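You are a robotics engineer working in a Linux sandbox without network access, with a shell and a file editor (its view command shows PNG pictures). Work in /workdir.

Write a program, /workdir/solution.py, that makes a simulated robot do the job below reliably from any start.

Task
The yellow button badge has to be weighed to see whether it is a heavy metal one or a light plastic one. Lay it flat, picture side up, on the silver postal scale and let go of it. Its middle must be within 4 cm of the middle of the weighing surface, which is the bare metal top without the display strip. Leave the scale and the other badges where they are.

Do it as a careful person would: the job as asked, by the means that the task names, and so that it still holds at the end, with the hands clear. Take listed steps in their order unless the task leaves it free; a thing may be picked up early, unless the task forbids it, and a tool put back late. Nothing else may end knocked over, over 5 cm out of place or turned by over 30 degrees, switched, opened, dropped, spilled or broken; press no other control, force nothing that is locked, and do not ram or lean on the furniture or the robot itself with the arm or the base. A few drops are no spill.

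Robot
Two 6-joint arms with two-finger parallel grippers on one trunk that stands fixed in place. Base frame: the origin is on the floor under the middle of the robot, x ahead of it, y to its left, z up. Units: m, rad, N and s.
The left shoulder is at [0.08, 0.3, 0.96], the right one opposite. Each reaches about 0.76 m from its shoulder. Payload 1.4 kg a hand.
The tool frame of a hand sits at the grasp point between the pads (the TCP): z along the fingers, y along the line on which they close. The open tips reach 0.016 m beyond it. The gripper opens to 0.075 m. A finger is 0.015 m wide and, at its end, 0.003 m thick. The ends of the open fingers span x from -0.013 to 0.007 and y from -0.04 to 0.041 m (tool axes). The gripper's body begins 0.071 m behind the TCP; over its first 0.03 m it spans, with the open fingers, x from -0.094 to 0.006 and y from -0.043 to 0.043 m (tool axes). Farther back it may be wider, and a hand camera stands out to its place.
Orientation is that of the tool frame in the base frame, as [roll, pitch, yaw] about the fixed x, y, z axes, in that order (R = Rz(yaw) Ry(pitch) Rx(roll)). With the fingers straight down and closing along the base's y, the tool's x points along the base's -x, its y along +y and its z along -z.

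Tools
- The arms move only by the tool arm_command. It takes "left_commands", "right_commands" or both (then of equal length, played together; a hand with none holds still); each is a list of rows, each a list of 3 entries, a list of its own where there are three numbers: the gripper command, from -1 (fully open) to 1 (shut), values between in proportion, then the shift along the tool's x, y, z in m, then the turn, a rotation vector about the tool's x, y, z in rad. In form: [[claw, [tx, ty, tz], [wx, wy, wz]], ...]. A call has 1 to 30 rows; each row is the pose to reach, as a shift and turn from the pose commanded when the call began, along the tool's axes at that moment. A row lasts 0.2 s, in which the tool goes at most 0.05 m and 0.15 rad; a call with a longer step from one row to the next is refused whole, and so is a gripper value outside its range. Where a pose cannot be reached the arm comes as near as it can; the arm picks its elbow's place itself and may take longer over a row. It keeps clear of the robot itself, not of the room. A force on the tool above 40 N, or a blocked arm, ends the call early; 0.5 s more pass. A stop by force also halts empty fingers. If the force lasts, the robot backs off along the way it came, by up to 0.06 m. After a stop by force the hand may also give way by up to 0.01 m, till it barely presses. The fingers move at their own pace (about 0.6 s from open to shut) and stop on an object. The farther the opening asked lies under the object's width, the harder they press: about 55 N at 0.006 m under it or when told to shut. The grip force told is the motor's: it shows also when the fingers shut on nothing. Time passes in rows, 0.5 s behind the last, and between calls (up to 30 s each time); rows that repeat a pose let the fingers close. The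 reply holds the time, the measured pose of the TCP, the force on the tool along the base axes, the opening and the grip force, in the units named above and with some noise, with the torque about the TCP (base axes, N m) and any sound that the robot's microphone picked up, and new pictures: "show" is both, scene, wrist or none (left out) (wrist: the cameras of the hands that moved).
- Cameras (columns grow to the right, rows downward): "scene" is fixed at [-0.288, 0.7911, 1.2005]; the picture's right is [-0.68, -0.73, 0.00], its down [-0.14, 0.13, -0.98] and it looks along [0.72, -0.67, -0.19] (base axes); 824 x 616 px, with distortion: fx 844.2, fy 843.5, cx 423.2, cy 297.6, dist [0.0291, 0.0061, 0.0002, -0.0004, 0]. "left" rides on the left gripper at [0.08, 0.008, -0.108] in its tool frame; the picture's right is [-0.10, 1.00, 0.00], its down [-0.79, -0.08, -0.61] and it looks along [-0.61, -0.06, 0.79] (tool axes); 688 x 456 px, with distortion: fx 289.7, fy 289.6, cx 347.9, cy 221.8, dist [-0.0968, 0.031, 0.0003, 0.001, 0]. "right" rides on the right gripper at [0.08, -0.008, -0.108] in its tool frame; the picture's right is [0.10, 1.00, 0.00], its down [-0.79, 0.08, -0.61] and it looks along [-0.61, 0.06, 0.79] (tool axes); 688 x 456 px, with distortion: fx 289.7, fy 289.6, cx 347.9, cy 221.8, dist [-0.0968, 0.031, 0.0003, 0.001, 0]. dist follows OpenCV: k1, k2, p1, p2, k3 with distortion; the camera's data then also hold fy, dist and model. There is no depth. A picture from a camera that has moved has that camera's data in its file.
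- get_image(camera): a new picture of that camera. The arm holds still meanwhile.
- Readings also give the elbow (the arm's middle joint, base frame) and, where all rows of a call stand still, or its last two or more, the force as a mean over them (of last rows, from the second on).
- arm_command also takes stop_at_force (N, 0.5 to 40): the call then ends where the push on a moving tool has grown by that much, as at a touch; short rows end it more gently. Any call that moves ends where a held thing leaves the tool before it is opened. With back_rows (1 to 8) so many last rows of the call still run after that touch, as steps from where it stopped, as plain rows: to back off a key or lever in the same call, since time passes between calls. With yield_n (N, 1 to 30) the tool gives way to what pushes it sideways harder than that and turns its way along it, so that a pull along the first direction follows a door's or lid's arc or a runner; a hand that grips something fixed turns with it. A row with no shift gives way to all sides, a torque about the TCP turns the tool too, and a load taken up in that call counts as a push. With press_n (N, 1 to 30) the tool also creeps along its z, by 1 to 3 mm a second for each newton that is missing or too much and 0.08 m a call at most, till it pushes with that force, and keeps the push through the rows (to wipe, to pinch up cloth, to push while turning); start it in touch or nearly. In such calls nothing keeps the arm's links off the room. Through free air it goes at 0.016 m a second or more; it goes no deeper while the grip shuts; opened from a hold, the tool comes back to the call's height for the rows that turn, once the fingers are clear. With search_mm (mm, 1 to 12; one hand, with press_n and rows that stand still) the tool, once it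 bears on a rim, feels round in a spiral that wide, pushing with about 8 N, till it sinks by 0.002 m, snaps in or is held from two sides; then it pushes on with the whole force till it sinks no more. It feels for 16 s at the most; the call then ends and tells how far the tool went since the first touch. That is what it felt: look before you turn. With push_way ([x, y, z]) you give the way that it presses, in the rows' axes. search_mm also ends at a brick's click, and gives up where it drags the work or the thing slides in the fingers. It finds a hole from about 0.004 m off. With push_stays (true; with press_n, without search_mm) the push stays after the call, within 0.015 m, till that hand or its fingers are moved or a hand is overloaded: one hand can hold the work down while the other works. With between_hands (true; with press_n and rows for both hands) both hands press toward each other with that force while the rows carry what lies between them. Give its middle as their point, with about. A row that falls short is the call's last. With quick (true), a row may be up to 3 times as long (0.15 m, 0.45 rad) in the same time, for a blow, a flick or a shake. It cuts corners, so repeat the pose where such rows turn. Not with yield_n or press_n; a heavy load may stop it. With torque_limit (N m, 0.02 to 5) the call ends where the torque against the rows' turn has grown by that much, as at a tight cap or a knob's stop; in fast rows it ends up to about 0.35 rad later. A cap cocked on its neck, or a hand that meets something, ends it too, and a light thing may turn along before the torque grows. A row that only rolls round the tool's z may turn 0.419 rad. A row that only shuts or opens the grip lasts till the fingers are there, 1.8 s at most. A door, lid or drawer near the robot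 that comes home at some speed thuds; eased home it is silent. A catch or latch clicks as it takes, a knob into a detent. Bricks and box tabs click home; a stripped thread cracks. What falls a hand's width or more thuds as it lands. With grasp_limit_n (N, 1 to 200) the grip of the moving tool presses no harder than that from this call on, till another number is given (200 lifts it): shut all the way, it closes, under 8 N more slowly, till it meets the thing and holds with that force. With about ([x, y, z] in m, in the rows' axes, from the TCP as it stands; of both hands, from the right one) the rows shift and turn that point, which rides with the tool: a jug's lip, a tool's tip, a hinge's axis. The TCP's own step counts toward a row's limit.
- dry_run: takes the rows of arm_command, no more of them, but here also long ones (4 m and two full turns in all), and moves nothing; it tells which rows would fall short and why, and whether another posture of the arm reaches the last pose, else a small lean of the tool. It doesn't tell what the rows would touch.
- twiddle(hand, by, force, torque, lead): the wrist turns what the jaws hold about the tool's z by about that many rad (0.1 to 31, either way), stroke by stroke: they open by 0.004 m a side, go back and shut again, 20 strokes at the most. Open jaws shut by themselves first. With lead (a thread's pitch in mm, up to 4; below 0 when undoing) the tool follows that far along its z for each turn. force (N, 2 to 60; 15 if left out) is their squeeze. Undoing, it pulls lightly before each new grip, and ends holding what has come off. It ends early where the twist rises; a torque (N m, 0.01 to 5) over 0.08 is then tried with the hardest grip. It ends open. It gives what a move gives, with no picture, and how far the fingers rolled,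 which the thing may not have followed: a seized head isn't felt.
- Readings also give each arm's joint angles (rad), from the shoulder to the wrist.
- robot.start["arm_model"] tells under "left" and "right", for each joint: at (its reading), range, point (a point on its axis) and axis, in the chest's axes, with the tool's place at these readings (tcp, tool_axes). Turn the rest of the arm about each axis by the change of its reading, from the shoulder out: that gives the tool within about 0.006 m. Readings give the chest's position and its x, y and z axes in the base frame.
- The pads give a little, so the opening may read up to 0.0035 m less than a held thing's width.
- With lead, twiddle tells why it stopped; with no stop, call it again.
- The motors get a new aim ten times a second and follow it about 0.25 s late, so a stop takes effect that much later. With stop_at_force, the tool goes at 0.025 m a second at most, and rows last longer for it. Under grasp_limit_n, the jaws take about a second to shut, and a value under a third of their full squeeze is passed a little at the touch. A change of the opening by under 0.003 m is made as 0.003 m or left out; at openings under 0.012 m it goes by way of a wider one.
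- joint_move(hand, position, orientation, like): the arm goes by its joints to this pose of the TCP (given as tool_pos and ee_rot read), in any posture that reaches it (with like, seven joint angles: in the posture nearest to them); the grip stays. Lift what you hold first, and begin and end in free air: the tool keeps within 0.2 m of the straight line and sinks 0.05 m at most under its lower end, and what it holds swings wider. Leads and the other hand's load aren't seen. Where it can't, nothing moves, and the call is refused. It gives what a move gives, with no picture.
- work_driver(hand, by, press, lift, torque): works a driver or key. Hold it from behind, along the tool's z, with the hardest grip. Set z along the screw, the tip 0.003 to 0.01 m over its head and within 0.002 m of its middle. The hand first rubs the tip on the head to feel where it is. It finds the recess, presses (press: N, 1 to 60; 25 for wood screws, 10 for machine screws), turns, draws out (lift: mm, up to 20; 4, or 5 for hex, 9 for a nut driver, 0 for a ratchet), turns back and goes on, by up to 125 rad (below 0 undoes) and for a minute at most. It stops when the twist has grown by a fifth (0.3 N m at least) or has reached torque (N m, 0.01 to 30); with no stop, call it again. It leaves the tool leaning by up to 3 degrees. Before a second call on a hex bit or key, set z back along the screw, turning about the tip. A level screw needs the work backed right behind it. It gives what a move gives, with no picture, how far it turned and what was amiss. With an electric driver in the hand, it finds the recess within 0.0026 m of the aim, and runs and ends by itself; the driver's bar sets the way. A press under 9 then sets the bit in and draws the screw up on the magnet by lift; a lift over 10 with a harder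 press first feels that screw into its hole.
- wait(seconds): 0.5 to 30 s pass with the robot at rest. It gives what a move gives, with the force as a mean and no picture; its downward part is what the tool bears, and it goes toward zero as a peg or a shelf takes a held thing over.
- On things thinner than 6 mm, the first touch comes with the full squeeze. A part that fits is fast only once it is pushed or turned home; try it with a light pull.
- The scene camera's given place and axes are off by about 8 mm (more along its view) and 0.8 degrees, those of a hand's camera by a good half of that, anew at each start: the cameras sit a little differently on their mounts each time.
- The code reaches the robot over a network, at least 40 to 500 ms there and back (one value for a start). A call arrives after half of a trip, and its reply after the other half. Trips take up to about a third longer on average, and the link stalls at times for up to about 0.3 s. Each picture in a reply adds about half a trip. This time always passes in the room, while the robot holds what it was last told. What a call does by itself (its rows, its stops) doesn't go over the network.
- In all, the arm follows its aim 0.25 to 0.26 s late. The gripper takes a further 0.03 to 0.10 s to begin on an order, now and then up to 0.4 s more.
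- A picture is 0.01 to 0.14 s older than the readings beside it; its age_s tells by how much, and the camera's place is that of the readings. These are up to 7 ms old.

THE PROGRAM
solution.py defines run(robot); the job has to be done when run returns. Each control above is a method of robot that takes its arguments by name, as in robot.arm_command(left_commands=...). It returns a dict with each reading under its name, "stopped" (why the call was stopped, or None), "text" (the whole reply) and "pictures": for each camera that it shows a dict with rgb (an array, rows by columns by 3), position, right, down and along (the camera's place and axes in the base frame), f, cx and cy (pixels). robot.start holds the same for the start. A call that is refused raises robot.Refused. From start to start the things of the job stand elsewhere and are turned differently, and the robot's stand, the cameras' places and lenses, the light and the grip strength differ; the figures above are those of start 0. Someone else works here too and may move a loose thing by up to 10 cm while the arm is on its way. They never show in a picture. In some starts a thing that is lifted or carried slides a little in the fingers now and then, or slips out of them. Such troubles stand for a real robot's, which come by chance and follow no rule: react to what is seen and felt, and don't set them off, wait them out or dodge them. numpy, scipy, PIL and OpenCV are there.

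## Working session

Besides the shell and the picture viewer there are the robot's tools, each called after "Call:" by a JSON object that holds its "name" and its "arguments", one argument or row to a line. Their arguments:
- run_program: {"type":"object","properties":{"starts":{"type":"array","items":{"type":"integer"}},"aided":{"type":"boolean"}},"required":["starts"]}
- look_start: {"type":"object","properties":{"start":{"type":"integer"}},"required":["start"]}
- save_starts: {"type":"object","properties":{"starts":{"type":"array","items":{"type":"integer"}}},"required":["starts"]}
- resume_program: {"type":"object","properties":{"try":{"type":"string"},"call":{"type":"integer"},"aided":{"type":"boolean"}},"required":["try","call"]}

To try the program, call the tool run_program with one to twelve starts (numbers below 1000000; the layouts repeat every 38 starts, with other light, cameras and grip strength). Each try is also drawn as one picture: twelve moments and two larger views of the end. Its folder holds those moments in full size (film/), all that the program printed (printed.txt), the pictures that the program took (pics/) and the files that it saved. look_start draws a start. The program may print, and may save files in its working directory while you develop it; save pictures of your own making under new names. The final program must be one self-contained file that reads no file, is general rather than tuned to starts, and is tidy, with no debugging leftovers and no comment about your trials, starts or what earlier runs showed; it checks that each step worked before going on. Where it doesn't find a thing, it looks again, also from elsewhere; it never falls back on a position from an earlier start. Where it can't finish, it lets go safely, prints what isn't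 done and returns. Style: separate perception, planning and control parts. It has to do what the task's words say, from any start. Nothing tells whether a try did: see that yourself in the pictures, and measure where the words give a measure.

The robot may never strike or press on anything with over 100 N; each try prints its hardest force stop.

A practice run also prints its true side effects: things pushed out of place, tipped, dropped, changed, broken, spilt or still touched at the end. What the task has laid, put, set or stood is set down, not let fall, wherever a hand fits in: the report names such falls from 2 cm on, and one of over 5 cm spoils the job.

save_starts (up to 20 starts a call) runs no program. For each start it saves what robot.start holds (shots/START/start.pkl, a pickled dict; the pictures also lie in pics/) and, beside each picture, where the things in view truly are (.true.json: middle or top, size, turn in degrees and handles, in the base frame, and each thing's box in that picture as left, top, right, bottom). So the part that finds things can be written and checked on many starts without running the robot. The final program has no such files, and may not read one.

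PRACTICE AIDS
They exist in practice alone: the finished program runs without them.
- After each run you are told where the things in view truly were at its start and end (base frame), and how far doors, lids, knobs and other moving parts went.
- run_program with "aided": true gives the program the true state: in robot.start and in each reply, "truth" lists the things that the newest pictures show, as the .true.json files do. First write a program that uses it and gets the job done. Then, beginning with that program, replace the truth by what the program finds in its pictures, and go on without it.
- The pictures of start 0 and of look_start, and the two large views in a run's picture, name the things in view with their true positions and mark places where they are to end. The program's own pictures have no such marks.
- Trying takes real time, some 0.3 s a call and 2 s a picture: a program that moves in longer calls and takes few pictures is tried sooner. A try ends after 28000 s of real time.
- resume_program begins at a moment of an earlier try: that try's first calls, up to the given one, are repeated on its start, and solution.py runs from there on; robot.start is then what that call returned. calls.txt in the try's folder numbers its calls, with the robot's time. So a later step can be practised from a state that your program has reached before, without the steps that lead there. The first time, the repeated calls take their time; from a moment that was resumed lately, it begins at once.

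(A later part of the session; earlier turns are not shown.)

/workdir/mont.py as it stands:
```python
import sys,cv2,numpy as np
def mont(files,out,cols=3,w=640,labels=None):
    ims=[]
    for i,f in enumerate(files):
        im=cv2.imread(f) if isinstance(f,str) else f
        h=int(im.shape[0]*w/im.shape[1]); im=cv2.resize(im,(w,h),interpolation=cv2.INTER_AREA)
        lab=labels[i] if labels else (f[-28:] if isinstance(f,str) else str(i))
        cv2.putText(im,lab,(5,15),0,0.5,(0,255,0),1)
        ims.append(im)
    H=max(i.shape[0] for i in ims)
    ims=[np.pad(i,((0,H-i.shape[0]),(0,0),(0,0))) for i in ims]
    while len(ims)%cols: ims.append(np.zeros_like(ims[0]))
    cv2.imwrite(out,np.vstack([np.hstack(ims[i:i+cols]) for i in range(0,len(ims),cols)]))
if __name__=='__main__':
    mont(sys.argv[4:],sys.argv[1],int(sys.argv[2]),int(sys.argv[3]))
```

View /workdir/runs/016_start55/film.png

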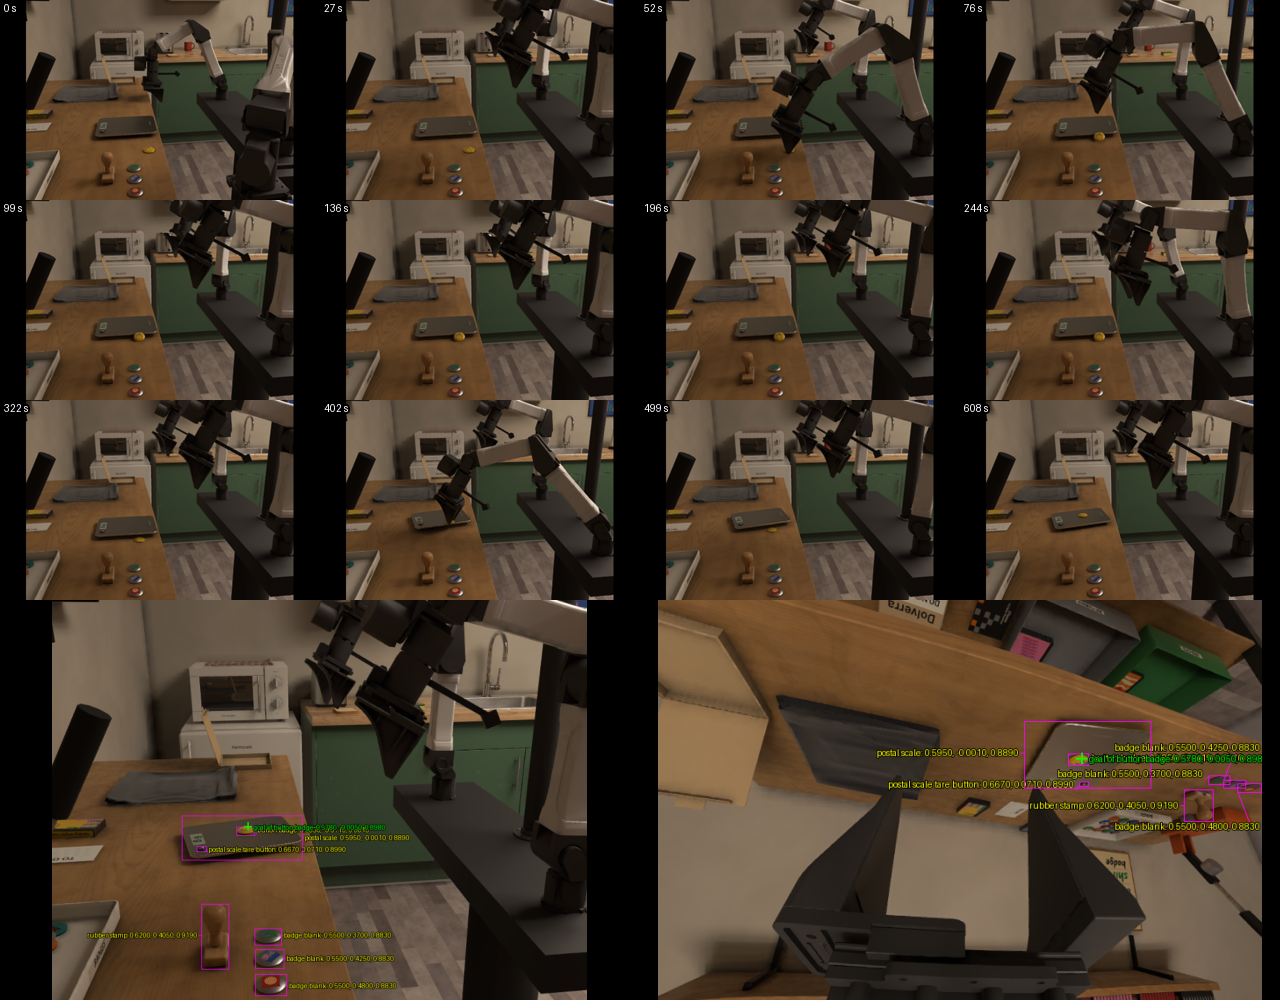

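```bash
cd /workdir && ls runs | tail -30 && cat dev.py && cat src/g_job.py
```

```text
013_start61
013_start63
013_start65
013_start8
014_start1
014_start10
014_start11
014_start12
014_start13
014_start16
014_start5
014_start7
015_start1
015_start11
015_start13
015_start16
015_start20
015_start22
015_start23
015_start24
015_start5
015_start8
016_start11
016_start16
016_start39
016_start43
016_start47
016_start48
016_start51
016_start55
import glob,pickle,numpy as np,cv2
from mont import mont
np.set_printoptions(precision=2,suppress=True,linewidth=170)
for _f in sorted(glob.glob('/workdir/src/[a-y]_*.py')): exec(compile(open(_f).read(),_f,'exec'))
S4=[0,1,2,4,6,7,8,9,14,19,25,27]
def load(d): return pickle.load(open(f'/workdir/runs/{d}/log.pkl','rb'))
def truth(o):
    T={}
    for t in o['truth']:
        if t['name']=='button badge' and t['centre'][0]>0.84 and t['centre'][2]>0.8855: continue
        T.setdefault(t['name'],t)
    return T
def views4(s):
    L=load(f'004_start{s}'); eye={h:HandEye(h,L[0]) for h in SIDES}; V=[]
    R=[(h,o) for o in L[1:] for h in SIDES if h in o.get('pictures',{})]
    for h,o in R[:5]: eye[h].calibrate_seat(o)
    for h,o in R: v=eye[h].view(o); v.reply=o; v.side=h; V.append(v)
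    return V,eye
def bgr(im,g=0.75): return (255*(im[...,::-1]/255.)**g).astype(np.uint8)
def debug(*a): print(*[f'{x:.2f}' if isinstance(x,(float,np.floating)) else x for x in a],end=' ')
def hmap(B):
    im=cv2.applyColorMap(np.uint8(np.clip(B.heights/0.1,0,1)**.6*255),cv2.COLORMAP_JET); im[B.bare_around>0]=(60,90,120); im[B.bare_around>0.05]=(80,130,170)
    P=map_points(B.top); im[B.from_scale(P)<0]=(200,200,200); im[length(flat(P-B.badge))<.019]=(0,255,255); im[length(flat(P-B.pan))<.008]=(0,150,0)
    return im[::-1,::-1].copy()
def describe(m,arms):
    if m is None: return 'NONE'
    def st(p):
        a=p.axes[:,2]; h=np.arctan2(a[1],a[0])-arms[m.side].heading_to(p.tip); l=np.arccos(-a[2]); r=np.arcsin(p.axes[2,1]/np.sin(l))
        return f"({p.tip[0]:.3f},{p.tip[1]:.3f}) r{length(flat(p.tip)-arms[m.side].base):.3f} aside {h/DEG:.0f} lean {l/DEG:.0f} roll {r/DEG:.0f} spare {1e3*arms[m.side].spare_reach(p):.0f}"
    if isinstance(m,Carry): return f"CARRY {m.side} {m.merit:.2f} {st(m.pose)} -> {st(m.release)} corners {len(m.path)}"
    return f"NUDGE {m.side} {m.merit:.2f} {st(m.pose)} way {m.way}"
def calls(run,lo,hi):
    L=load(run)
    for i in range(lo,min(hi,len(L))):
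        o=L[i]; k=o['args']; h='left' if 'left_commands' in k else 'right'; p=tool_reading(o,h); rows=k[h+'_commands']
        print(i,h[0],f"t{o['time']:.1f} n{len(rows)} c{rows[-1][0]:.1f} d",1e3*tool_reading(L[i-1],h).axes@rows[-1][1],'tip',1e3*p.tip,'F',o[h+'_force'],'w',o[h+'_grip_width'],*[f'{a}={k[a]}' for a in k if a in('press_n','show')],(o['stopped'] or '')[:60],*[l[:150] for l in o['text'].split('\n') if not l.startswith(('left_','right_','time','chest','picture','Picture')) and 'joints allow' not in l and l and 'truth' not in l and '.png' not in l])
    return L
def pics(run,idx,out='tmp/a.png',cols=3,w=600,crop=None):
    L=load(run); ims=[]
    for i in idx:
        for c,p in L[i]['pictures'].items():
            im=bgr(p['rgb']); im=im if crop is None else im[crop[1]:crop[3],crop[0]:crop[2]]; ims.append(im[::-1,::-1].copy())
    mont(ims,out,cols,w,labels=[str(i) for i in idx]*3)
def replay(run,upto=None):
    """views with the eye state as in the run"""
    L=load(run); eye={h:HandEye(h,L[0]) for h in SIDES}; V={}; pend=[]
    I=[i for i in range(1,len(L)) if 'show' in L[i]['args'] and (upto is None or i<=upto)]
    for n,i in enumerate(I):
        h='left' if 'left_commands' in L[i]['args'] else 'right'
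        eye[h].calibrate_seat(L[i]); pend.append((h,i))
        if n<6 and n%3!=2: continue
        for h,j in pend: V[j]=eye[h].view(L[j]); V[j].reply=L[j]; V[j].side=h
        pend=[]
    return L,V,eye
# ---------------------------------------------------------------------------
# The job
# ---------------------------------------------------------------------------

MOST_MOVES = 12
WELL_ON_PAN = 0.03
# Rounds of lookouts: distance of the fingertips from the arm's base, their height over the shoulder and
# the hand's lean; then, for the left arm and mirrored for the right, bearings from the base and headings.
LOOKOUTS = [(0.30, 0.14, 28, [(25, 10), (-30, -30), (0, -12)]),
            (0.40, 0.14, 32, [(15, -15), (-35, -10), (-10, -35)]),
            (0.36, 0.08, 20, [(25, 0), (-35, -35), (-5, 10)])]


def lookouts(hand, distance, height, lean, ways):
    arm, mirror = hand.arm, DEG if hand.side == "left" else -DEG
    return [at_tip(arm.base + distance * bearing(mirror * angle) + (arm.shoulder[1] + height) * UP,
                   hand_axes(mirror * heading, lean * DEG)) for angle, heading in ways]


class Job:
    """Looks and moves the badge by turns, till a look shows it on the pan."""

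    def __init__(self, robot):
        self.hands = {side: Hand(robot, side) for side in SIDES}
        self.top = None
        self.safe_height = max(hand.pose.tip[2] for hand in self.hands.values()) + TRAVEL_HEIGHT
        self.tried = []

    def withdraw(self):
        """Take both hands up and back, open, out of the cameras' way."""
        for hand in self.hands.values():
            hand.travel(lookouts(hand, *LOOKOUTS[0])[-1], self.safe_height)
            if hand.opening < FULL_OPENING:
                hand.set_opening(FULL_OPENING)

    def look_around(self, hand, poses):
        replies = []
        for pose in poses:
            hand.travel(pose, self.safe_height)
            replies.append(hand.picture())
        return [hand.eye.view(reply) for reply in replies]

    def survey(self, least_rounds):
        """Map the bench, from further lookouts if the first don't show badge and scale; None if none do."""
        self.withdraw()
        views = []
        for rounds, lookout in enumerate(LOOKOUTS, 1):
            for hand in self.hands.values():
                views += self.look_around(hand, lookouts(hand, *lookout))
            bench = map_bench(views, self.top) if rounds >= min(least_rounds, len(LOOKOUTS)) else None
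            if bench is not None:
                self.top, self.safe_height = bench.top, bench.top + TRAVEL_HEIGHT
                return bench
        return None

    def move_badge(self, bench):
        move = Planner(bench, {side: hand.arm for side, hand in self.hands.items()}, self.tried).next_move()
        if move is None:
            raise OutOfReach("no hand can get at the yellow badge")
        self.tried.append(move.pose)
        (carry_out if isinstance(move, Carry) else nudge_out)(self.hands[move.side], bench, move)

    def work(self):
        """Returns why the badge is not on the pan, or None once it is."""
        setbacks = 0
        for moves_left in range(MOST_MOVES, -1, -1):
            try:
                bench = self.survey(least_rounds=setbacks)
                if bench is None:
                    return "the yellow badge or the scale was not found"
                if length(flat(bench.badge - bench.pan)) < WELL_ON_PAN:
                    return None
                if moves_left:
                    self.move_badge(bench)
                setbacks = 0
            except Setback as setback:
                if isinstance(setback, OutOfReach) and setbacks >= len(LOOKOUTS):
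                    return str(setback)
                setbacks += 1
                print(f"Looking again: {setback}.")
        return f"{MOST_MOVES} attempts did not bring it there"


def run(robot):
    reason = Job(robot).work()
    print(f"Not done: the badge is not on the scale; {reason}." if reason else "Done: the badge lies on the scale.")
```

```bash
cd /workdir && cat src/a_base.py src/e_plan.py src/f_control.py
```

```text
"""Lay the yellow button badge on the postal scale.

Perception turns the hand cameras' pictures into a map of the bench, planning
chooses hands, postures and paths in that map, control moves the arms, and the
job at the end strings checked steps together until the badge lies on the scale.
"""
from contextlib import suppress
from dataclasses import dataclass
from itertools import combinations, product

import cv2
import numpy as np
from scipy import ndimage
from scipy.optimize import least_squares
from scipy.spatial.transform import Rotation

SIDES = ("left", "right")
UP = np.array([0.0, 0.0, 1.0])
LEVEL = np.eye(3)
DEG = np.pi / 180

# The things of the job; profiles are (radius, height) pairs.
BADGE_RADIUS = 0.019
BADGE_HEIGHT = 0.006
BADGE_PROFILE = [(0.019, 0.0), (0.019, 0.0024), (0.016, 0.0042), (0.012, 0.006)]
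SCALE_SIZE = np.array([0.22, 0.17])
SCALE_HEIGHT = 0.018
SCALE_CORNER = 0.022
DISPLAY_OFFSET = 0.086
PAN_OFFSET = 0.018
TARE_BUTTON = np.array([DISPLAY_OFFSET, 0.055, 0.0])
PROPPED_TILT = np.arcsin(SCALE_HEIGHT / (2 * BADGE_RADIUS))
STAMP_SIZE = np.array([0.028, 0.062])
STAMP_BASE_HEIGHT = 0.017
STAMP_PROFILE = [(0.0075, 0.026), (0.0078, 0.034), (0.0098, 0.042), (0.0125, 0.049), (0.0147, 0.056),
                 (0.015, 0.063), (0.0132, 0.070), (0.009, 0.076), (0.003, 0.079)]

# The hand, in tool axes. TIP lies midway between the fingertip corners that
# meet a flat top first when the hand leans forward.
TIP = np.array([0.0065, 0.0, 0.0155])
TIP_HALF_THICKNESS = 0.0017
PAD_BELOW_TIP = 0.002
FULL_OPENING = 0.075
WRIST_RADIUS = 0.04


def unit(v):
    return v / np.linalg.norm(v, axis=-1, keepdims=True)


def turn(vector):
    """Rotation matrix of a rotation vector."""
    angle = np.sqrt(np.dot(vector, vector))
    if angle < 1e-12:
        return np.eye(3)
    x, y, z = np.asarray(vector) / angle
    cross = np.array([[0, -z, y], [z, 0, -x], [-y, x, 0]])
    return np.eye(3) + np.sin(angle) * cross + (1 - np.cos(angle)) * cross @ cross


def turn_vector(matrix):
    return Rotation.from_matrix(matrix).as_rotvec()


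def bearing(angle):
    """Level unit vector at this angle from straight ahead; one for each, if there are several."""
    return np.array([np.cos(angle), np.sin(angle), 0.0 * angle]).T


def flat(v):
    return v * np.array([1.0, 1.0, 0.0])


def length(v):
    return np.linalg.norm(v, axis=-1)


@dataclass
class Pose:
    """A place and the three axes (as columns) that go with it."""
    place: np.ndarray
    axes: np.ndarray

    def apply(self, points):
        return self.place + np.asarray(points) @ self.axes.T

    def shifted(self, by):
        return Pose(self.place + by, self.axes)

    @property
    def tip(self):
        return self.apply(TIP)


def at_tip(tip, axes):
    """The tool pose that has its fingertips at this place."""
    return Pose(tip - axes @ TIP, axes)


def tool_reading(reply, side):
    return Pose(np.array(reply[side + "_tool_pos"], float),
                Rotation.from_euler("xyz", reply[side + "_ee_rot"]).as_matrix())


# ---------------------------------------------------------------------------
# Planning
# ---------------------------------------------------------------------------

GRASP_OPENING = 0.053
# The pads hold best with their lowest corners a little short of the badge's middle.
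GRASP_SHORT = 0.002
CARRY_HEIGHT = 0.030
TRAVEL_HEIGHT = 0.11
LEAST_CLEARANCE = 0.005
LEAST_REACH = 0.004
AMPLE_REACH = 0.018
NUDGE_GAP = 0.003


def hand_axes(heading, lean, roll=0.0):
    """Fingers leaning from plumb toward a heading; without roll they close along a level line."""
    return turn(heading * UP) @ turn([0, -lean, 0]) @ np.diag([-1.0, 1.0, -1.0]) @ turn(roll * UP)


def line(start, end, step, swing=0.1):
    """Poses after start, up to end, whose fingertips run straight."""
    spin, way = turn_vector(end.axes @ start.axes.T), end.tip - start.tip
    count = int(np.ceil(max(length(way) / step, length(spin) / swing, 1e-6)))
    return [at_tip(start.tip + way * k / count, turn(spin * k / count) @ start.axes) for k in range(1, count + 1)]


def finger_points(opening, depths):
    """Points round both fingers at these places along them, in tool axes."""
    points = []
    for z in depths:
        front, back, outer = (np.interp(-z, [-0.016, 0.0, 0.062], values) for values in
                              ([-0.004, -0.017, -0.075], [0.007, 0.007, 0.004], [0.003, 0.0065, 0.031]))
        points += [(x, sign * (opening / 2 + y), z)
                   for x in np.linspace(front, back, 4) for y in (0, outer) for sign in (-1, 1)]
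    return np.array(points)


@dataclass
class Posture:
    """The stretch left in an arm, its wrist's bend and roll, and points along the middle of wrist and forearm."""
    stretch: float
    bend: float
    roll: float
    spine: np.ndarray


class ArmModel:
    """What an arm can reach and how much room its hand takes."""

    def __init__(self, start, eye):
        model, chest = start["arm_model"][eye.side], np.array(start["chest position"])
        base, shoulder, _, elbow, pitch, yaw, roll = np.array(model["point"]) + chest
        tool = Pose(np.array(model["tcp"]) + chest, np.array(model["tool_axes"]).T)
        wrist = roll + tool.axes[:, 2] * ((yaw - roll) @ tool.axes[:, 2])
        self.eye, self.base = eye, flat(base)
        self.shoulder = np.array([length(flat(shoulder - base)), shoulder[2]])
        self.upper, self.fore, self.link = length(elbow - shoulder), length(pitch - elbow), length(wrist - pitch)
        self.wrist = (wrist - tool.place) @ tool.axes
        self.most_bend = self._posture(tool).bend + model["range"][4][1] - model["at"][4]
        self.most_roll = model["range"][6][1]

    def _posture(self, read):
        """How the arm stands at a pose as the motors read it."""
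        wrist = read.apply(self.wrist)
        outward = unit(flat(wrist - self.base))
        pitch = np.arctan2(read.axes[2, 2], read.axes[:, 2] @ outward)
        span = np.array([(wrist - self.base) @ outward, wrist[2]]) - self.link * bearing(pitch)[:2] - self.shoulder
        cosine = (span @ span + self.fore ** 2 - self.upper ** 2) / (2 * self.fore * length(span))
        forearm = np.arctan2(span[1], span[0]) - np.arccos(np.clip(cosine, -1, 1))
        link, fore, across = bearing(np.array([pitch, forearm, pitch - np.pi / 2]))[:, :2] @ [outward, UP]
        spine = wrist - np.array([(0, 0), (self.link / 2, 0), (self.link, 0), (self.link, 0.05)]) @ [link, fore]
        return Posture(self.upper + self.fore - length(span), forearm - pitch,
                       np.arccos(np.clip(read.axes[:, 0] @ across, -1, 1)), spine)

    def spare_reach(self, pose):
        """Margin to the arm's limits in metres, counting ten degrees of wrist as about 2 cm."""
        posture = self._posture(self.eye.read_pose(pose))
        return min(posture.stretch, 0.12 * (self.most_bend - posture.bend), 0.12 * (self.most_roll - posture.roll))

    def spine(self, pose):
        return self._posture(self.eye.read_pose(pose)).spine

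    def heading_to(self, point):
        return np.arctan2(point[1] - self.base[1], point[0] - self.base[0])

    def eased(self, pose, most):
        """A pose leaned outward as far as it takes to be in reach, by so many degrees at most."""
        pivot, poses = np.cross(bearing(self.heading_to(pose.tip)), UP), []
        for extra in range(most + 1):
            poses.append(at_tip(pose.tip, turn(pivot * extra * DEG) @ pose.axes))
            if self.spare_reach(poses[-1]) > 0.005:
                break
        return max(poses, key=self.spare_reach)

    def bulk(self, opening):
        """Points on the fingers, the gripper's body and the camera, in tool axes."""
        points = list(finger_points(opening, (0.016, 0.008, 0.0, -0.01, -0.02, -0.034, -0.048, -0.062)))
        for z, half in ((-0.068, 0.043), (-0.085, 0.043), (-0.105, 0.043), (-0.135, 0.036), (-0.17, 0.036)):
            points += [(x, y, z) for x in np.linspace(-0.094, 0.006, 5) for y in np.linspace(-half, half, 5)]
        camera = self.eye.given_seat
        points += list(camera.apply(0.012 * (np.indices((2, 2, 2)).reshape(3, -1).T * 2 - 1)))
        points += list(np.linspace([0, 0, -0.12], camera.place, 6) + [0, 0, 0.008])
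        return np.array(points)


@dataclass
class Stance:
    """A way to stand the fingertips on a spot."""
    pose: Pose
    lean: float
    merit: float


@dataclass
class Carry:
    """Pick the badge up at a pose, take it along a low path and set it down."""
    side: str
    pose: Pose
    path: list
    release: Pose
    merit: float


@dataclass
class Nudge:
    """Stand a shut hand behind the badge and push it a short way over the bench."""
    side: str
    pose: Pose
    way: np.ndarray
    merit: float


def worth(clearance, reach):
    """Merit of the margins to things and to the arm's limits, each counted up to what is ample."""
    return (np.interp(clearance, [0, 0.01, 0.025], [-0.6, 0.6, 1.0])
            + np.interp(reach, [0, 0.01, AMPLE_REACH], [-0.6, 0.2, 0.4]))


def best(options):
    return max((option for option in options if option is not None), key=lambda option: option.merit, default=None)


class Planner:
    """Chooses the next move of the badge: onto the pan, or to where a hand can take it there from."""

    def __init__(self, bench, arms, tried):
        self.bench, self.arms, self.tried = bench, arms, tried
        self.open_bulks, self.shut_bulks = ({side: arm.bulk(opening) for side, arm in arms.items()}
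                                            for opening in (GRASP_OPENING, 0.0))
        self.fingertips = finger_points(0.0, np.arange(0.016, -0.01, -0.002)) - TIP
        self.known_stances = {}

    def next_move(self):
        badge = self.bench.badge
        if self.bench.propped:
            return self.tip_off(badge)
        move = self.delivery(badge)
        if move is None or move.merit < 0.8:
            move = best([move, self.relay(badge)])
        if move is None or move.merit < 0.4:
            move = self.nudge(badge) or move
        return move

    def mistrust(self, pose):
        """Loss of merit for a pose that is much like ones that have left the badge where it is."""
        return sum(0.3 for other in self.tried if length(flat(other.tip - pose.tip)) < 0.015
                   and length(turn_vector(other.axes.T @ pose.axes)) < 14 * DEG)

    def delivery(self, spot):
        """The best carry from a spot to the pan, aiming a little short if its middle is hard to reach."""
        options = []
        for side, arm in self.arms.items():
            for short in (0.0, 0.008, 0.016):
                carry = self.carry(side, spot, self.bench.pan - short * bearing(arm.heading_to(self.bench.pan)))
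                if carry is not None:
                    carry.merit -= 15 * short
                    options.append(carry)
        return best(options)

    def relay(self, badge):
        """The best carry to bare wood from where a second carry reaches the pan."""
        spots, around = self.bench.bare_spots(0.05)
        pan = self.bench.pan
        arm = min(self.arms.values(), key=lambda a: length(pan - a.base))
        cost = (length(spots - badge) + length(spots - pan) - 3 * np.minimum(around, 0.08)
                + 3 * np.maximum(length(flat(spots) - arm.base) - 0.56, 0))
        options = []
        for spot in spread(spots[np.argsort(cost)], 12):
            first, second = best(self.carry(side, badge, spot) for side in self.arms), self.delivery(spot)
            if first and second:
                first.merit = min(first.merit, second.merit) + 0.2 * max(first.merit, second.merit) - 0.3
                options.append(first)
        return best(options)

    def nudge(self, badge):
        """The best short push toward places where the badge is easier to grasp."""
        spots, _ = self.bench.bare_spots(0.03)
        goals = []
        for spot in spots[np.argsort(length(spots - badge))][:150]:
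            stance = best(stance for side in self.arms for stance in self.stances(side, spot))
            if stance and stance.merit > 0.4:
                goals.append((spot, stance.merit))
            if len(goals) == 20:
                break

        def promise(place):
            return max((min(merit, 1.0) - 25 * length(spot - place) for spot, merit in goals), default=0)

        ways = [far * way for far in (0.025, 0.045) for way in bearing(np.arange(24) * np.pi / 12)]
        gains = [(promise(badge + way) - promise(badge), way) for way in ways if self.free_slide(badge, way)]
        options = []
        for gain, way in sorted(gains, key=lambda pair: -pair[0]):
            push = best(self.push(side, badge, way) for side in self.arms) if gain > 0.05 else None
            if push:
                push.merit += gain + 10 * min(self.bench.bare_at(badge + way), 0.055)
                options.append(push)
            if len(options) == 8:
                break
        return best(options)

    def tip_off(self, badge):
        """The best push, over the scale's top, that makes a propped badge lie down beside it."""
        outward = self.bench.away_from_scale(badge)
        raised = flat(badge) - 0.008 * outward + self.bench.pan[2] * UP
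        return best(self.push(side, raised, 0.025 * outward) for side in self.arms)

    def free_slide(self, badge, way):
        """Whether the badge can slide this way and veer a little without meeting anything."""
        room = [self.bench.clearance(badge + share * way + BADGE_HEIGHT / 2 * UP) for share in np.linspace(0, 1, 7)]
        return self.bench.bare_at(badge + way) > 0.028 and min(room[1:]) > min(0.03, room[0] - 0.001)

    def behind(self, badge, direction, axes):
        """The pose in which shut fingers stand on the bench, about to push the badge through its middle."""
        points = self.fingertips @ axes.T
        lowest = points[:, 2].min()
        low = points[points[:, 2] < lowest + BADGE_HEIGHT - PAD_BELOW_TIP]
        contact = flat(low[np.argmax(low @ direction)])
        return at_tip(badge - (BADGE_RADIUS + NUDGE_GAP) * direction - contact - lowest * UP, axes)

    def push(self, side, badge, way):
        """The best way for one hand to push the badge; rolling the hand lets it lean, and reach, farther."""
        arm, direction, options = self.arms[side], unit(way), []
        for aside, roll in product(range(-75, 76, 15), (-90, -55, -30, 0, 30, 55, 90)):
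            for lean in (24, 33, 42, 48, 54, 57, 60, 62, 64):
                axes = hand_axes(arm.heading_to(badge) + aside * DEG, lean * DEG, roll * DEG)
                pose = self.behind(badge, direction, axes)
                poses = [pose.shifted(share * (way + NUDGE_GAP * direction)) for share in (0, 0.5, 1)]
                reach = min(arm.spare_reach(poses[0]), arm.spare_reach(poses[-1]))
                clearance = min(self.room(side, self.shut_bulks, p) for p in poses) if reach > 0 else 0.0
                if clearance > LEAST_CLEARANCE:
                    merit = worth(clearance, reach) - (abs(aside) + abs(roll)) / 300 - lean / 100 - self.mistrust(pose)
                    options.append(Nudge(side, pose, way, merit))
                if reach > AMPLE_REACH:
                    break
        return best(options)

    def room(self, side, bulks, pose):
        """Clearance of a hand and its wrist at a pose; all but the fingers must also clear the bench."""
        points, on_scale = pose.apply(bulks[side]), self.bench.at_scale_height(pose.tip)
        body = points[bulks[side][:, 2] < -0.04]
        below = self.bench.top + SCALE_HEIGHT * (on_scale & (self.bench.from_scale(body) < 0.01))
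        return min(self.bench.clearance(points, with_scale=not on_scale), 1.5 * np.min(body[:, 2] - below),
                   self.bench.clearance(self.arms[side].spine(pose)) - WRIST_RADIUS)

    def footing(self, pose):
        """How far inside the scale's edge the better placed of two open fingers stands, if they stand on it."""
        tips = pose.tip + np.outer([-0.5, 0.5], GRASP_OPENING * pose.axes[:, 1])
        return -self.bench.from_scale(tips).min() if self.bench.at_scale_height(pose.tip) else np.inf

    def stances(self, side, spot):
        """The ways for one hand to grasp or release at a spot, best first."""
        key = side, tuple(spot)
        if key not in self.known_stances:
            arm, found = self.arms[side], []
            for aside, lean in product(range(-70, 71, 10), (18, 24, 30, 35, 39, 42, 45, 48, 51, 54, 57)):
                heading = arm.heading_to(spot) + aside * DEG
                pose = at_tip(spot - GRASP_SHORT * bearing(heading), hand_axes(heading, lean * DEG))
                reach = min(arm.spare_reach(pose), arm.spare_reach(pose.shifted(0.025 * UP)))
                if reach < LEAST_REACH:
                    continue
                clearance = min(self.room(side, self.open_bulks, pose), self.footing(pose))
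                if clearance > LEAST_CLEARANCE:
                    merit = worth(clearance, reach) - abs(aside) / 200 - abs(lean - 28) / 100 - self.mistrust(pose)
                    found.append(Stance(pose, lean, merit))
            self.known_stances[key] = sorted(found, key=lambda stance: -stance.merit)
        return self.known_stances[key]

    def carry(self, side, origin, goal):
        """The best carry by one hand that leaves the badge about as level as it lay."""
        pairs = [(min(a.merit, b.merit) + 0.3 * max(a.merit, b.merit) - abs(a.lean - b.lean) / 50, a.pose, b.pose)
                 for a in self.stances(side, origin) for b in self.stances(side, goal) if abs(a.lean - b.lean) <= 12]
        pairs.sort(key=lambda pair: -pair[0])
        for merit, grasp, release in pairs[:5] + pairs[5:200:20]:
            path = self.low_path(side, grasp, release)
            if path:
                return Carry(side, grasp, path, release, merit)
        return None

    def low_path(self, side, grasp, release):
        """Corners of a path just over the scale's height that keeps clear of taller things."""
        start, end = (at_tip(flat(pose.tip) + (self.bench.top + CARRY_HEIGHT) * UP, pose.axes)
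                      for pose in (grasp, release))
        arm, bulk = self.arms[side], self.arms[side].bulk(2 * BADGE_RADIUS)
        rim = [BADGE_RADIUS * bearing(angle) for angle in np.arange(8) * np.pi / 4]

        def room(pose):
            return min(self.bench.clearance(np.vstack([pose.apply(bulk), pose.tip + rim]), with_scale=False),
                       self.bench.clearance(arm.spine(pose)) - WRIST_RADIUS)

        def sound(corners):
            for pose in (pose for a, b in zip(corners, corners[1:]) for pose in line(a, b, 0.012)):
                freed = min(room(start) + 0.25 * length(pose.tip - start.tip),
                            room(end) + 0.25 * length(pose.tip - end.tip), 0.025)
                if arm.spare_reach(pose) < LEAST_REACH / 2 or room(pose) < 0.8 * freed:
                    return False
            return True

        detours = [at_tip(start.tip + far * bearing(angle), start.axes)
                   for far in (0.05, 0.09, 0.14, 0.2) for angle in np.arange(12) * np.pi / 6]
        detours.sort(key=lambda via: length(via.tip - start.tip) + length(via.tip - end.tip))
        return next(filter(sound, [[start, end]] + [[start, via, end] for via in detours]), None)


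def spread(spots, count, apart=0.03):
    """The first few spots that lie apart from each other."""
    chosen = []
    for spot in spots:
        if all(length(spot - other) > apart for other in chosen):
            chosen.append(spot)
        if len(chosen) == count:
            break
    return chosen
# ---------------------------------------------------------------------------
# Control
# ---------------------------------------------------------------------------

GRIP_FORCE = 22.0
RELEASE_OPENING = GRASP_OPENING + 0.004
TOUCH_STEP = 0.004


class Setback(Exception):
    """A step did not work out, so the job has to look afresh."""


class OutOfReach(Setback):
    """The map leaves no way to the badge."""


class Hand:
    """One arm, moved in true poses.

    Every call goes by the way from the measured pose to the goal, so that
    calling again takes up the sag and slack of the soft joints.
    """

    def __init__(self, robot, side):
        self.robot, self.side, self.reply = robot, side, robot.start
        self.eye = HandEye(side, robot.start)
        self.arm = ArmModel(robot.start, self.eye)
        self.opening = FULL_OPENING

    @property
    def pose(self):
        return self.eye.true_pose(tool_reading(self.reply, self.side))

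    @property
    def holds_badge(self):
        return self.opening == 0 and abs(self.reply[self.side + "_grip_width"] - 2 * BADGE_RADIUS) < 0.009

    def _send(self, poses, **options):
        read, claw = tool_reading(self.reply, self.side), 1 - 2 * self.opening / FULL_OPENING
        rows = [[claw, ((aim.place - read.place) @ read.axes).tolist(), turn_vector(read.axes.T @ aim.axes).tolist()]
                for aim in map(self.eye.read_pose, poses)]
        try:
            self.reply = self.robot.arm_command(**{self.side + "_commands": rows}, **options)
        except self.robot.Refused as refusal:
            raise Setback(f"a move was refused: {refusal}") from None
        if self.reply["stopped"]:
            raise Setback(self.reply["stopped"])

    def move(self, goal, step=0.01, within=0.02, tries=3, free_air=False):
        """Go straight to a pose, again if need be; tells whether the fingertips got there."""
        for _ in range(tries):
            poses = line(self.pose, goal, step)[:28]
            poses = [self.arm.eased(pose, 30 if free_air else 3) for pose in poses]
            poses = [part for a, b in zip([self.pose] + poses, poses) for part in line(a, b, 0.035, 0.12)][:29]
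            self._send(poses + poses[-1:])
            if length(self.pose.tip - goal.tip) < within:
                return True
        return False

    def rise(self, height):
        """Go straight up from a touch."""
        return self.move(self.pose.shifted((height - self.pose.tip[2]) * UP), 0.005, within=0.006, tries=5)

    def travel(self, goal, height):
        """Rise to a safe height, if not there yet, and go to a pose in free air."""
        rise = height - self.pose.tip[2]
        if rise > 0.02 and not self.move(self.pose.shifted(rise * UP), 0.015, free_air=True):
            raise Setback("the hand cannot rise")
        if not self.move(goal, 0.03, within=0.025, free_air=True):
            raise Setback("the hand does not get where it was sent")

    def set_opening(self, opening):
        self.opening = opening
        self._send([self.pose] * 3, grasp_limit_n=GRIP_FORCE)

    def touch_down(self, aim):
        """Sink in small steps till the hand rests on something; returns how far above the aim that is.

        Friction halts the joints for a step or two in free air as well, so
        it takes more halts to believe in a touch that comes too early.
        """
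        halts, height = 0, self.pose.tip[2] - aim.tip[2]
        for _ in range(25):
            self.move(aim.shifted((height - TOUCH_STEP) * UP), tries=1)
            before, height = height, self.pose.tip[2] - aim.tip[2]
            halts = halts + 1 if height > before - 0.0008 else 0
            if halts >= (3 if height < 0.003 else 6):
                break
        return height

    def picture(self):
        self._send([self.pose], show="wrist")
        self.eye.calibrate_seat(self.reply)
        return self.reply

    def look(self):
        return self.eye.view(self.picture())


class Approach:
    """Brings a hand down to the badge, steered by its own camera."""

    def __init__(self, hand, bench, pose):
        self.hand, self.bench = hand, bench
        self.foot, self.offset, self.axes = bench.badge, pose.tip - bench.badge, pose.axes
        self.height = bench.badge[2], 0.005
        self.sightings = []

    def aim(self, above):
        return at_tip(self.foot + self.offset + above * UP, self.axes)

    def check_badge(self):
        """Look, and correct the badge's place; if it was moved, the plan no longer holds."""
        view = self.hand.look()
        sighting = sight_near(view, self.foot, self.bench.badge_axes, 0.008 if self.sightings else 0.02)
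        if sighting is not None:
            self.sightings.append(sighting)
            self.foot = triangulate(self.sightings, *self.height)
        elif not (self.sightings and glimpsed(view, self.foot)):
            raise Setback("the badge is not where it was")

    def hover(self, opening):
        hand, safe = self.hand, self.bench.top + TRAVEL_HEIGHT
        hand.travel(self.aim(safe - self.foot[2]).shifted(-0.09 * flat(self.axes[:, 2])), safe)
        self.check_badge()
        hand.set_opening(opening)
        hand.move(self.aim(safe - self.foot[2] - 0.01), within=0.008, free_air=True)
        hand.move(self.aim(0.045), within=0.006, free_air=True)
        self.check_badge()

    def land(self):
        """From just over the badge, sink till the fingertips touch what it lies on."""
        hand = self.hand
        hand.move(self.aim(0.02), 0.005, within=0.004)
        self.check_badge()
        hand.move(self.aim(0.011), 0.003, within=0.002, tries=4)
        if length(flat(hand.pose.tip - self.aim(0).tip)) > 0.005:
            raise Setback("the hand does not settle over the badge")
        if abs(hand.touch_down(self.aim(PAD_BELOW_TIP))) > 0.009:
            raise Setback("the fingers came down on something else")


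def pick_up(hand, bench, grasp):
    """Take the badge by its rim; returns how far the hand's heights lie above the map's."""
    approach = Approach(hand, bench, grasp)
    approach.hover(GRASP_OPENING)
    for _ in range(3):
        approach.land()
        approach.height = hand.pose.tip[2] - PAD_BELOW_TIP, 0.001
        approach.check_badge()
        off = flat(approach.aim(0).tip - hand.pose.tip)
        if length(off) < 0.0045:
            break
        hand.rise(hand.pose.tip[2] + 0.022)
    else:
        raise Setback("the fingers do not come down beside the badge")
    lift = hand.pose.tip[2] - grasp.tip[2]
    hand.set_opening(0.0)
    if not hand.holds_badge:
        hand.set_opening(GRASP_OPENING)
        raise Setback("the fingers missed the badge")
    return lift


def carry_along(hand, start, end, passed):
    """Carry the badge along a line in checked legs, noting those that are done.

    The first legs are short, because the hand bobs while its joints change direction.
    """
    poses, stride = line(start, end, 0.007, 0.05), 1
    while poses:
        pose, poses, stride = poses[:stride][-1], poses[stride:], min(stride + 1, 6)
        hand.move(pose, within=0.006)
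        if not hand.holds_badge:
            raise Setback("the badge slipped from the fingers")
        if hand.pose.tip[2] < pose.tip[2] - 0.008 or length(flat(hand.pose.tip - pose.tip)) > 0.012:
            raise Setback("the hand strayed from its path")
        passed.append(pose)


def set_down(hand, release):
    """Lower the badge till it bears on what is under it, and only then let go."""
    hand.move(release.shifted(0.008 * UP), 0.004, within=0.005)
    if abs(hand.touch_down(release)) > 0.012:
        raise Setback("the badge does not come to rest at the height it should")
    hand.set_opening(RELEASE_OPENING)


def put_back(hand, passed, origin):
    """Take the badge back the way it came, as far as that works, and set it down where it lay."""
    with suppress(Setback):
        for pose in reversed(passed):
            hand.move(pose, within=0.008)
        set_down(hand, origin)


def carry_out(hand, bench, carry):
    """Do a carry; if it fails, the hand is opened before it leaves the bench."""
    lift = pick_up(hand, bench, carry.pose) * UP
    origin, corners = hand.pose, [corner.shifted(lift) for corner in carry.path]
    passed = [origin.shifted((corners[0].tip[2] - origin.tip[2]) * UP)]
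    try:
        if not hand.rise(corners[0].tip[2]):
            raise Setback("the badge does not come up")
        for start, end in zip(corners, corners[1:]):
            carry_along(hand, start, end, passed)
        set_down(hand, carry.release.shifted(lift))
    except Setback:
        if hand.holds_badge:
            put_back(hand, passed, origin)
        hand.set_opening(RELEASE_OPENING)
        raise


def nudge_out(hand, bench, nudge):
    """Do a nudge, with the fingertips sliding lightly over the bench."""
    approach = Approach(hand, bench, nudge.pose)
    approach.hover(0.0)
    approach.land()
    start = at_tip(hand.pose.tip, nudge.pose.axes)
    way = nudge.way + NUDGE_GAP * unit(nudge.way) + flat(approach.aim(0).tip - start.tip)
    for pose in line(start, start.shifted(way), 0.007):
        hand.move(pose, 0.004, tries=1)
        if length(hand.pose.tip - pose.tip) > 0.02:
            raise Setback("the badge does not slide")
```

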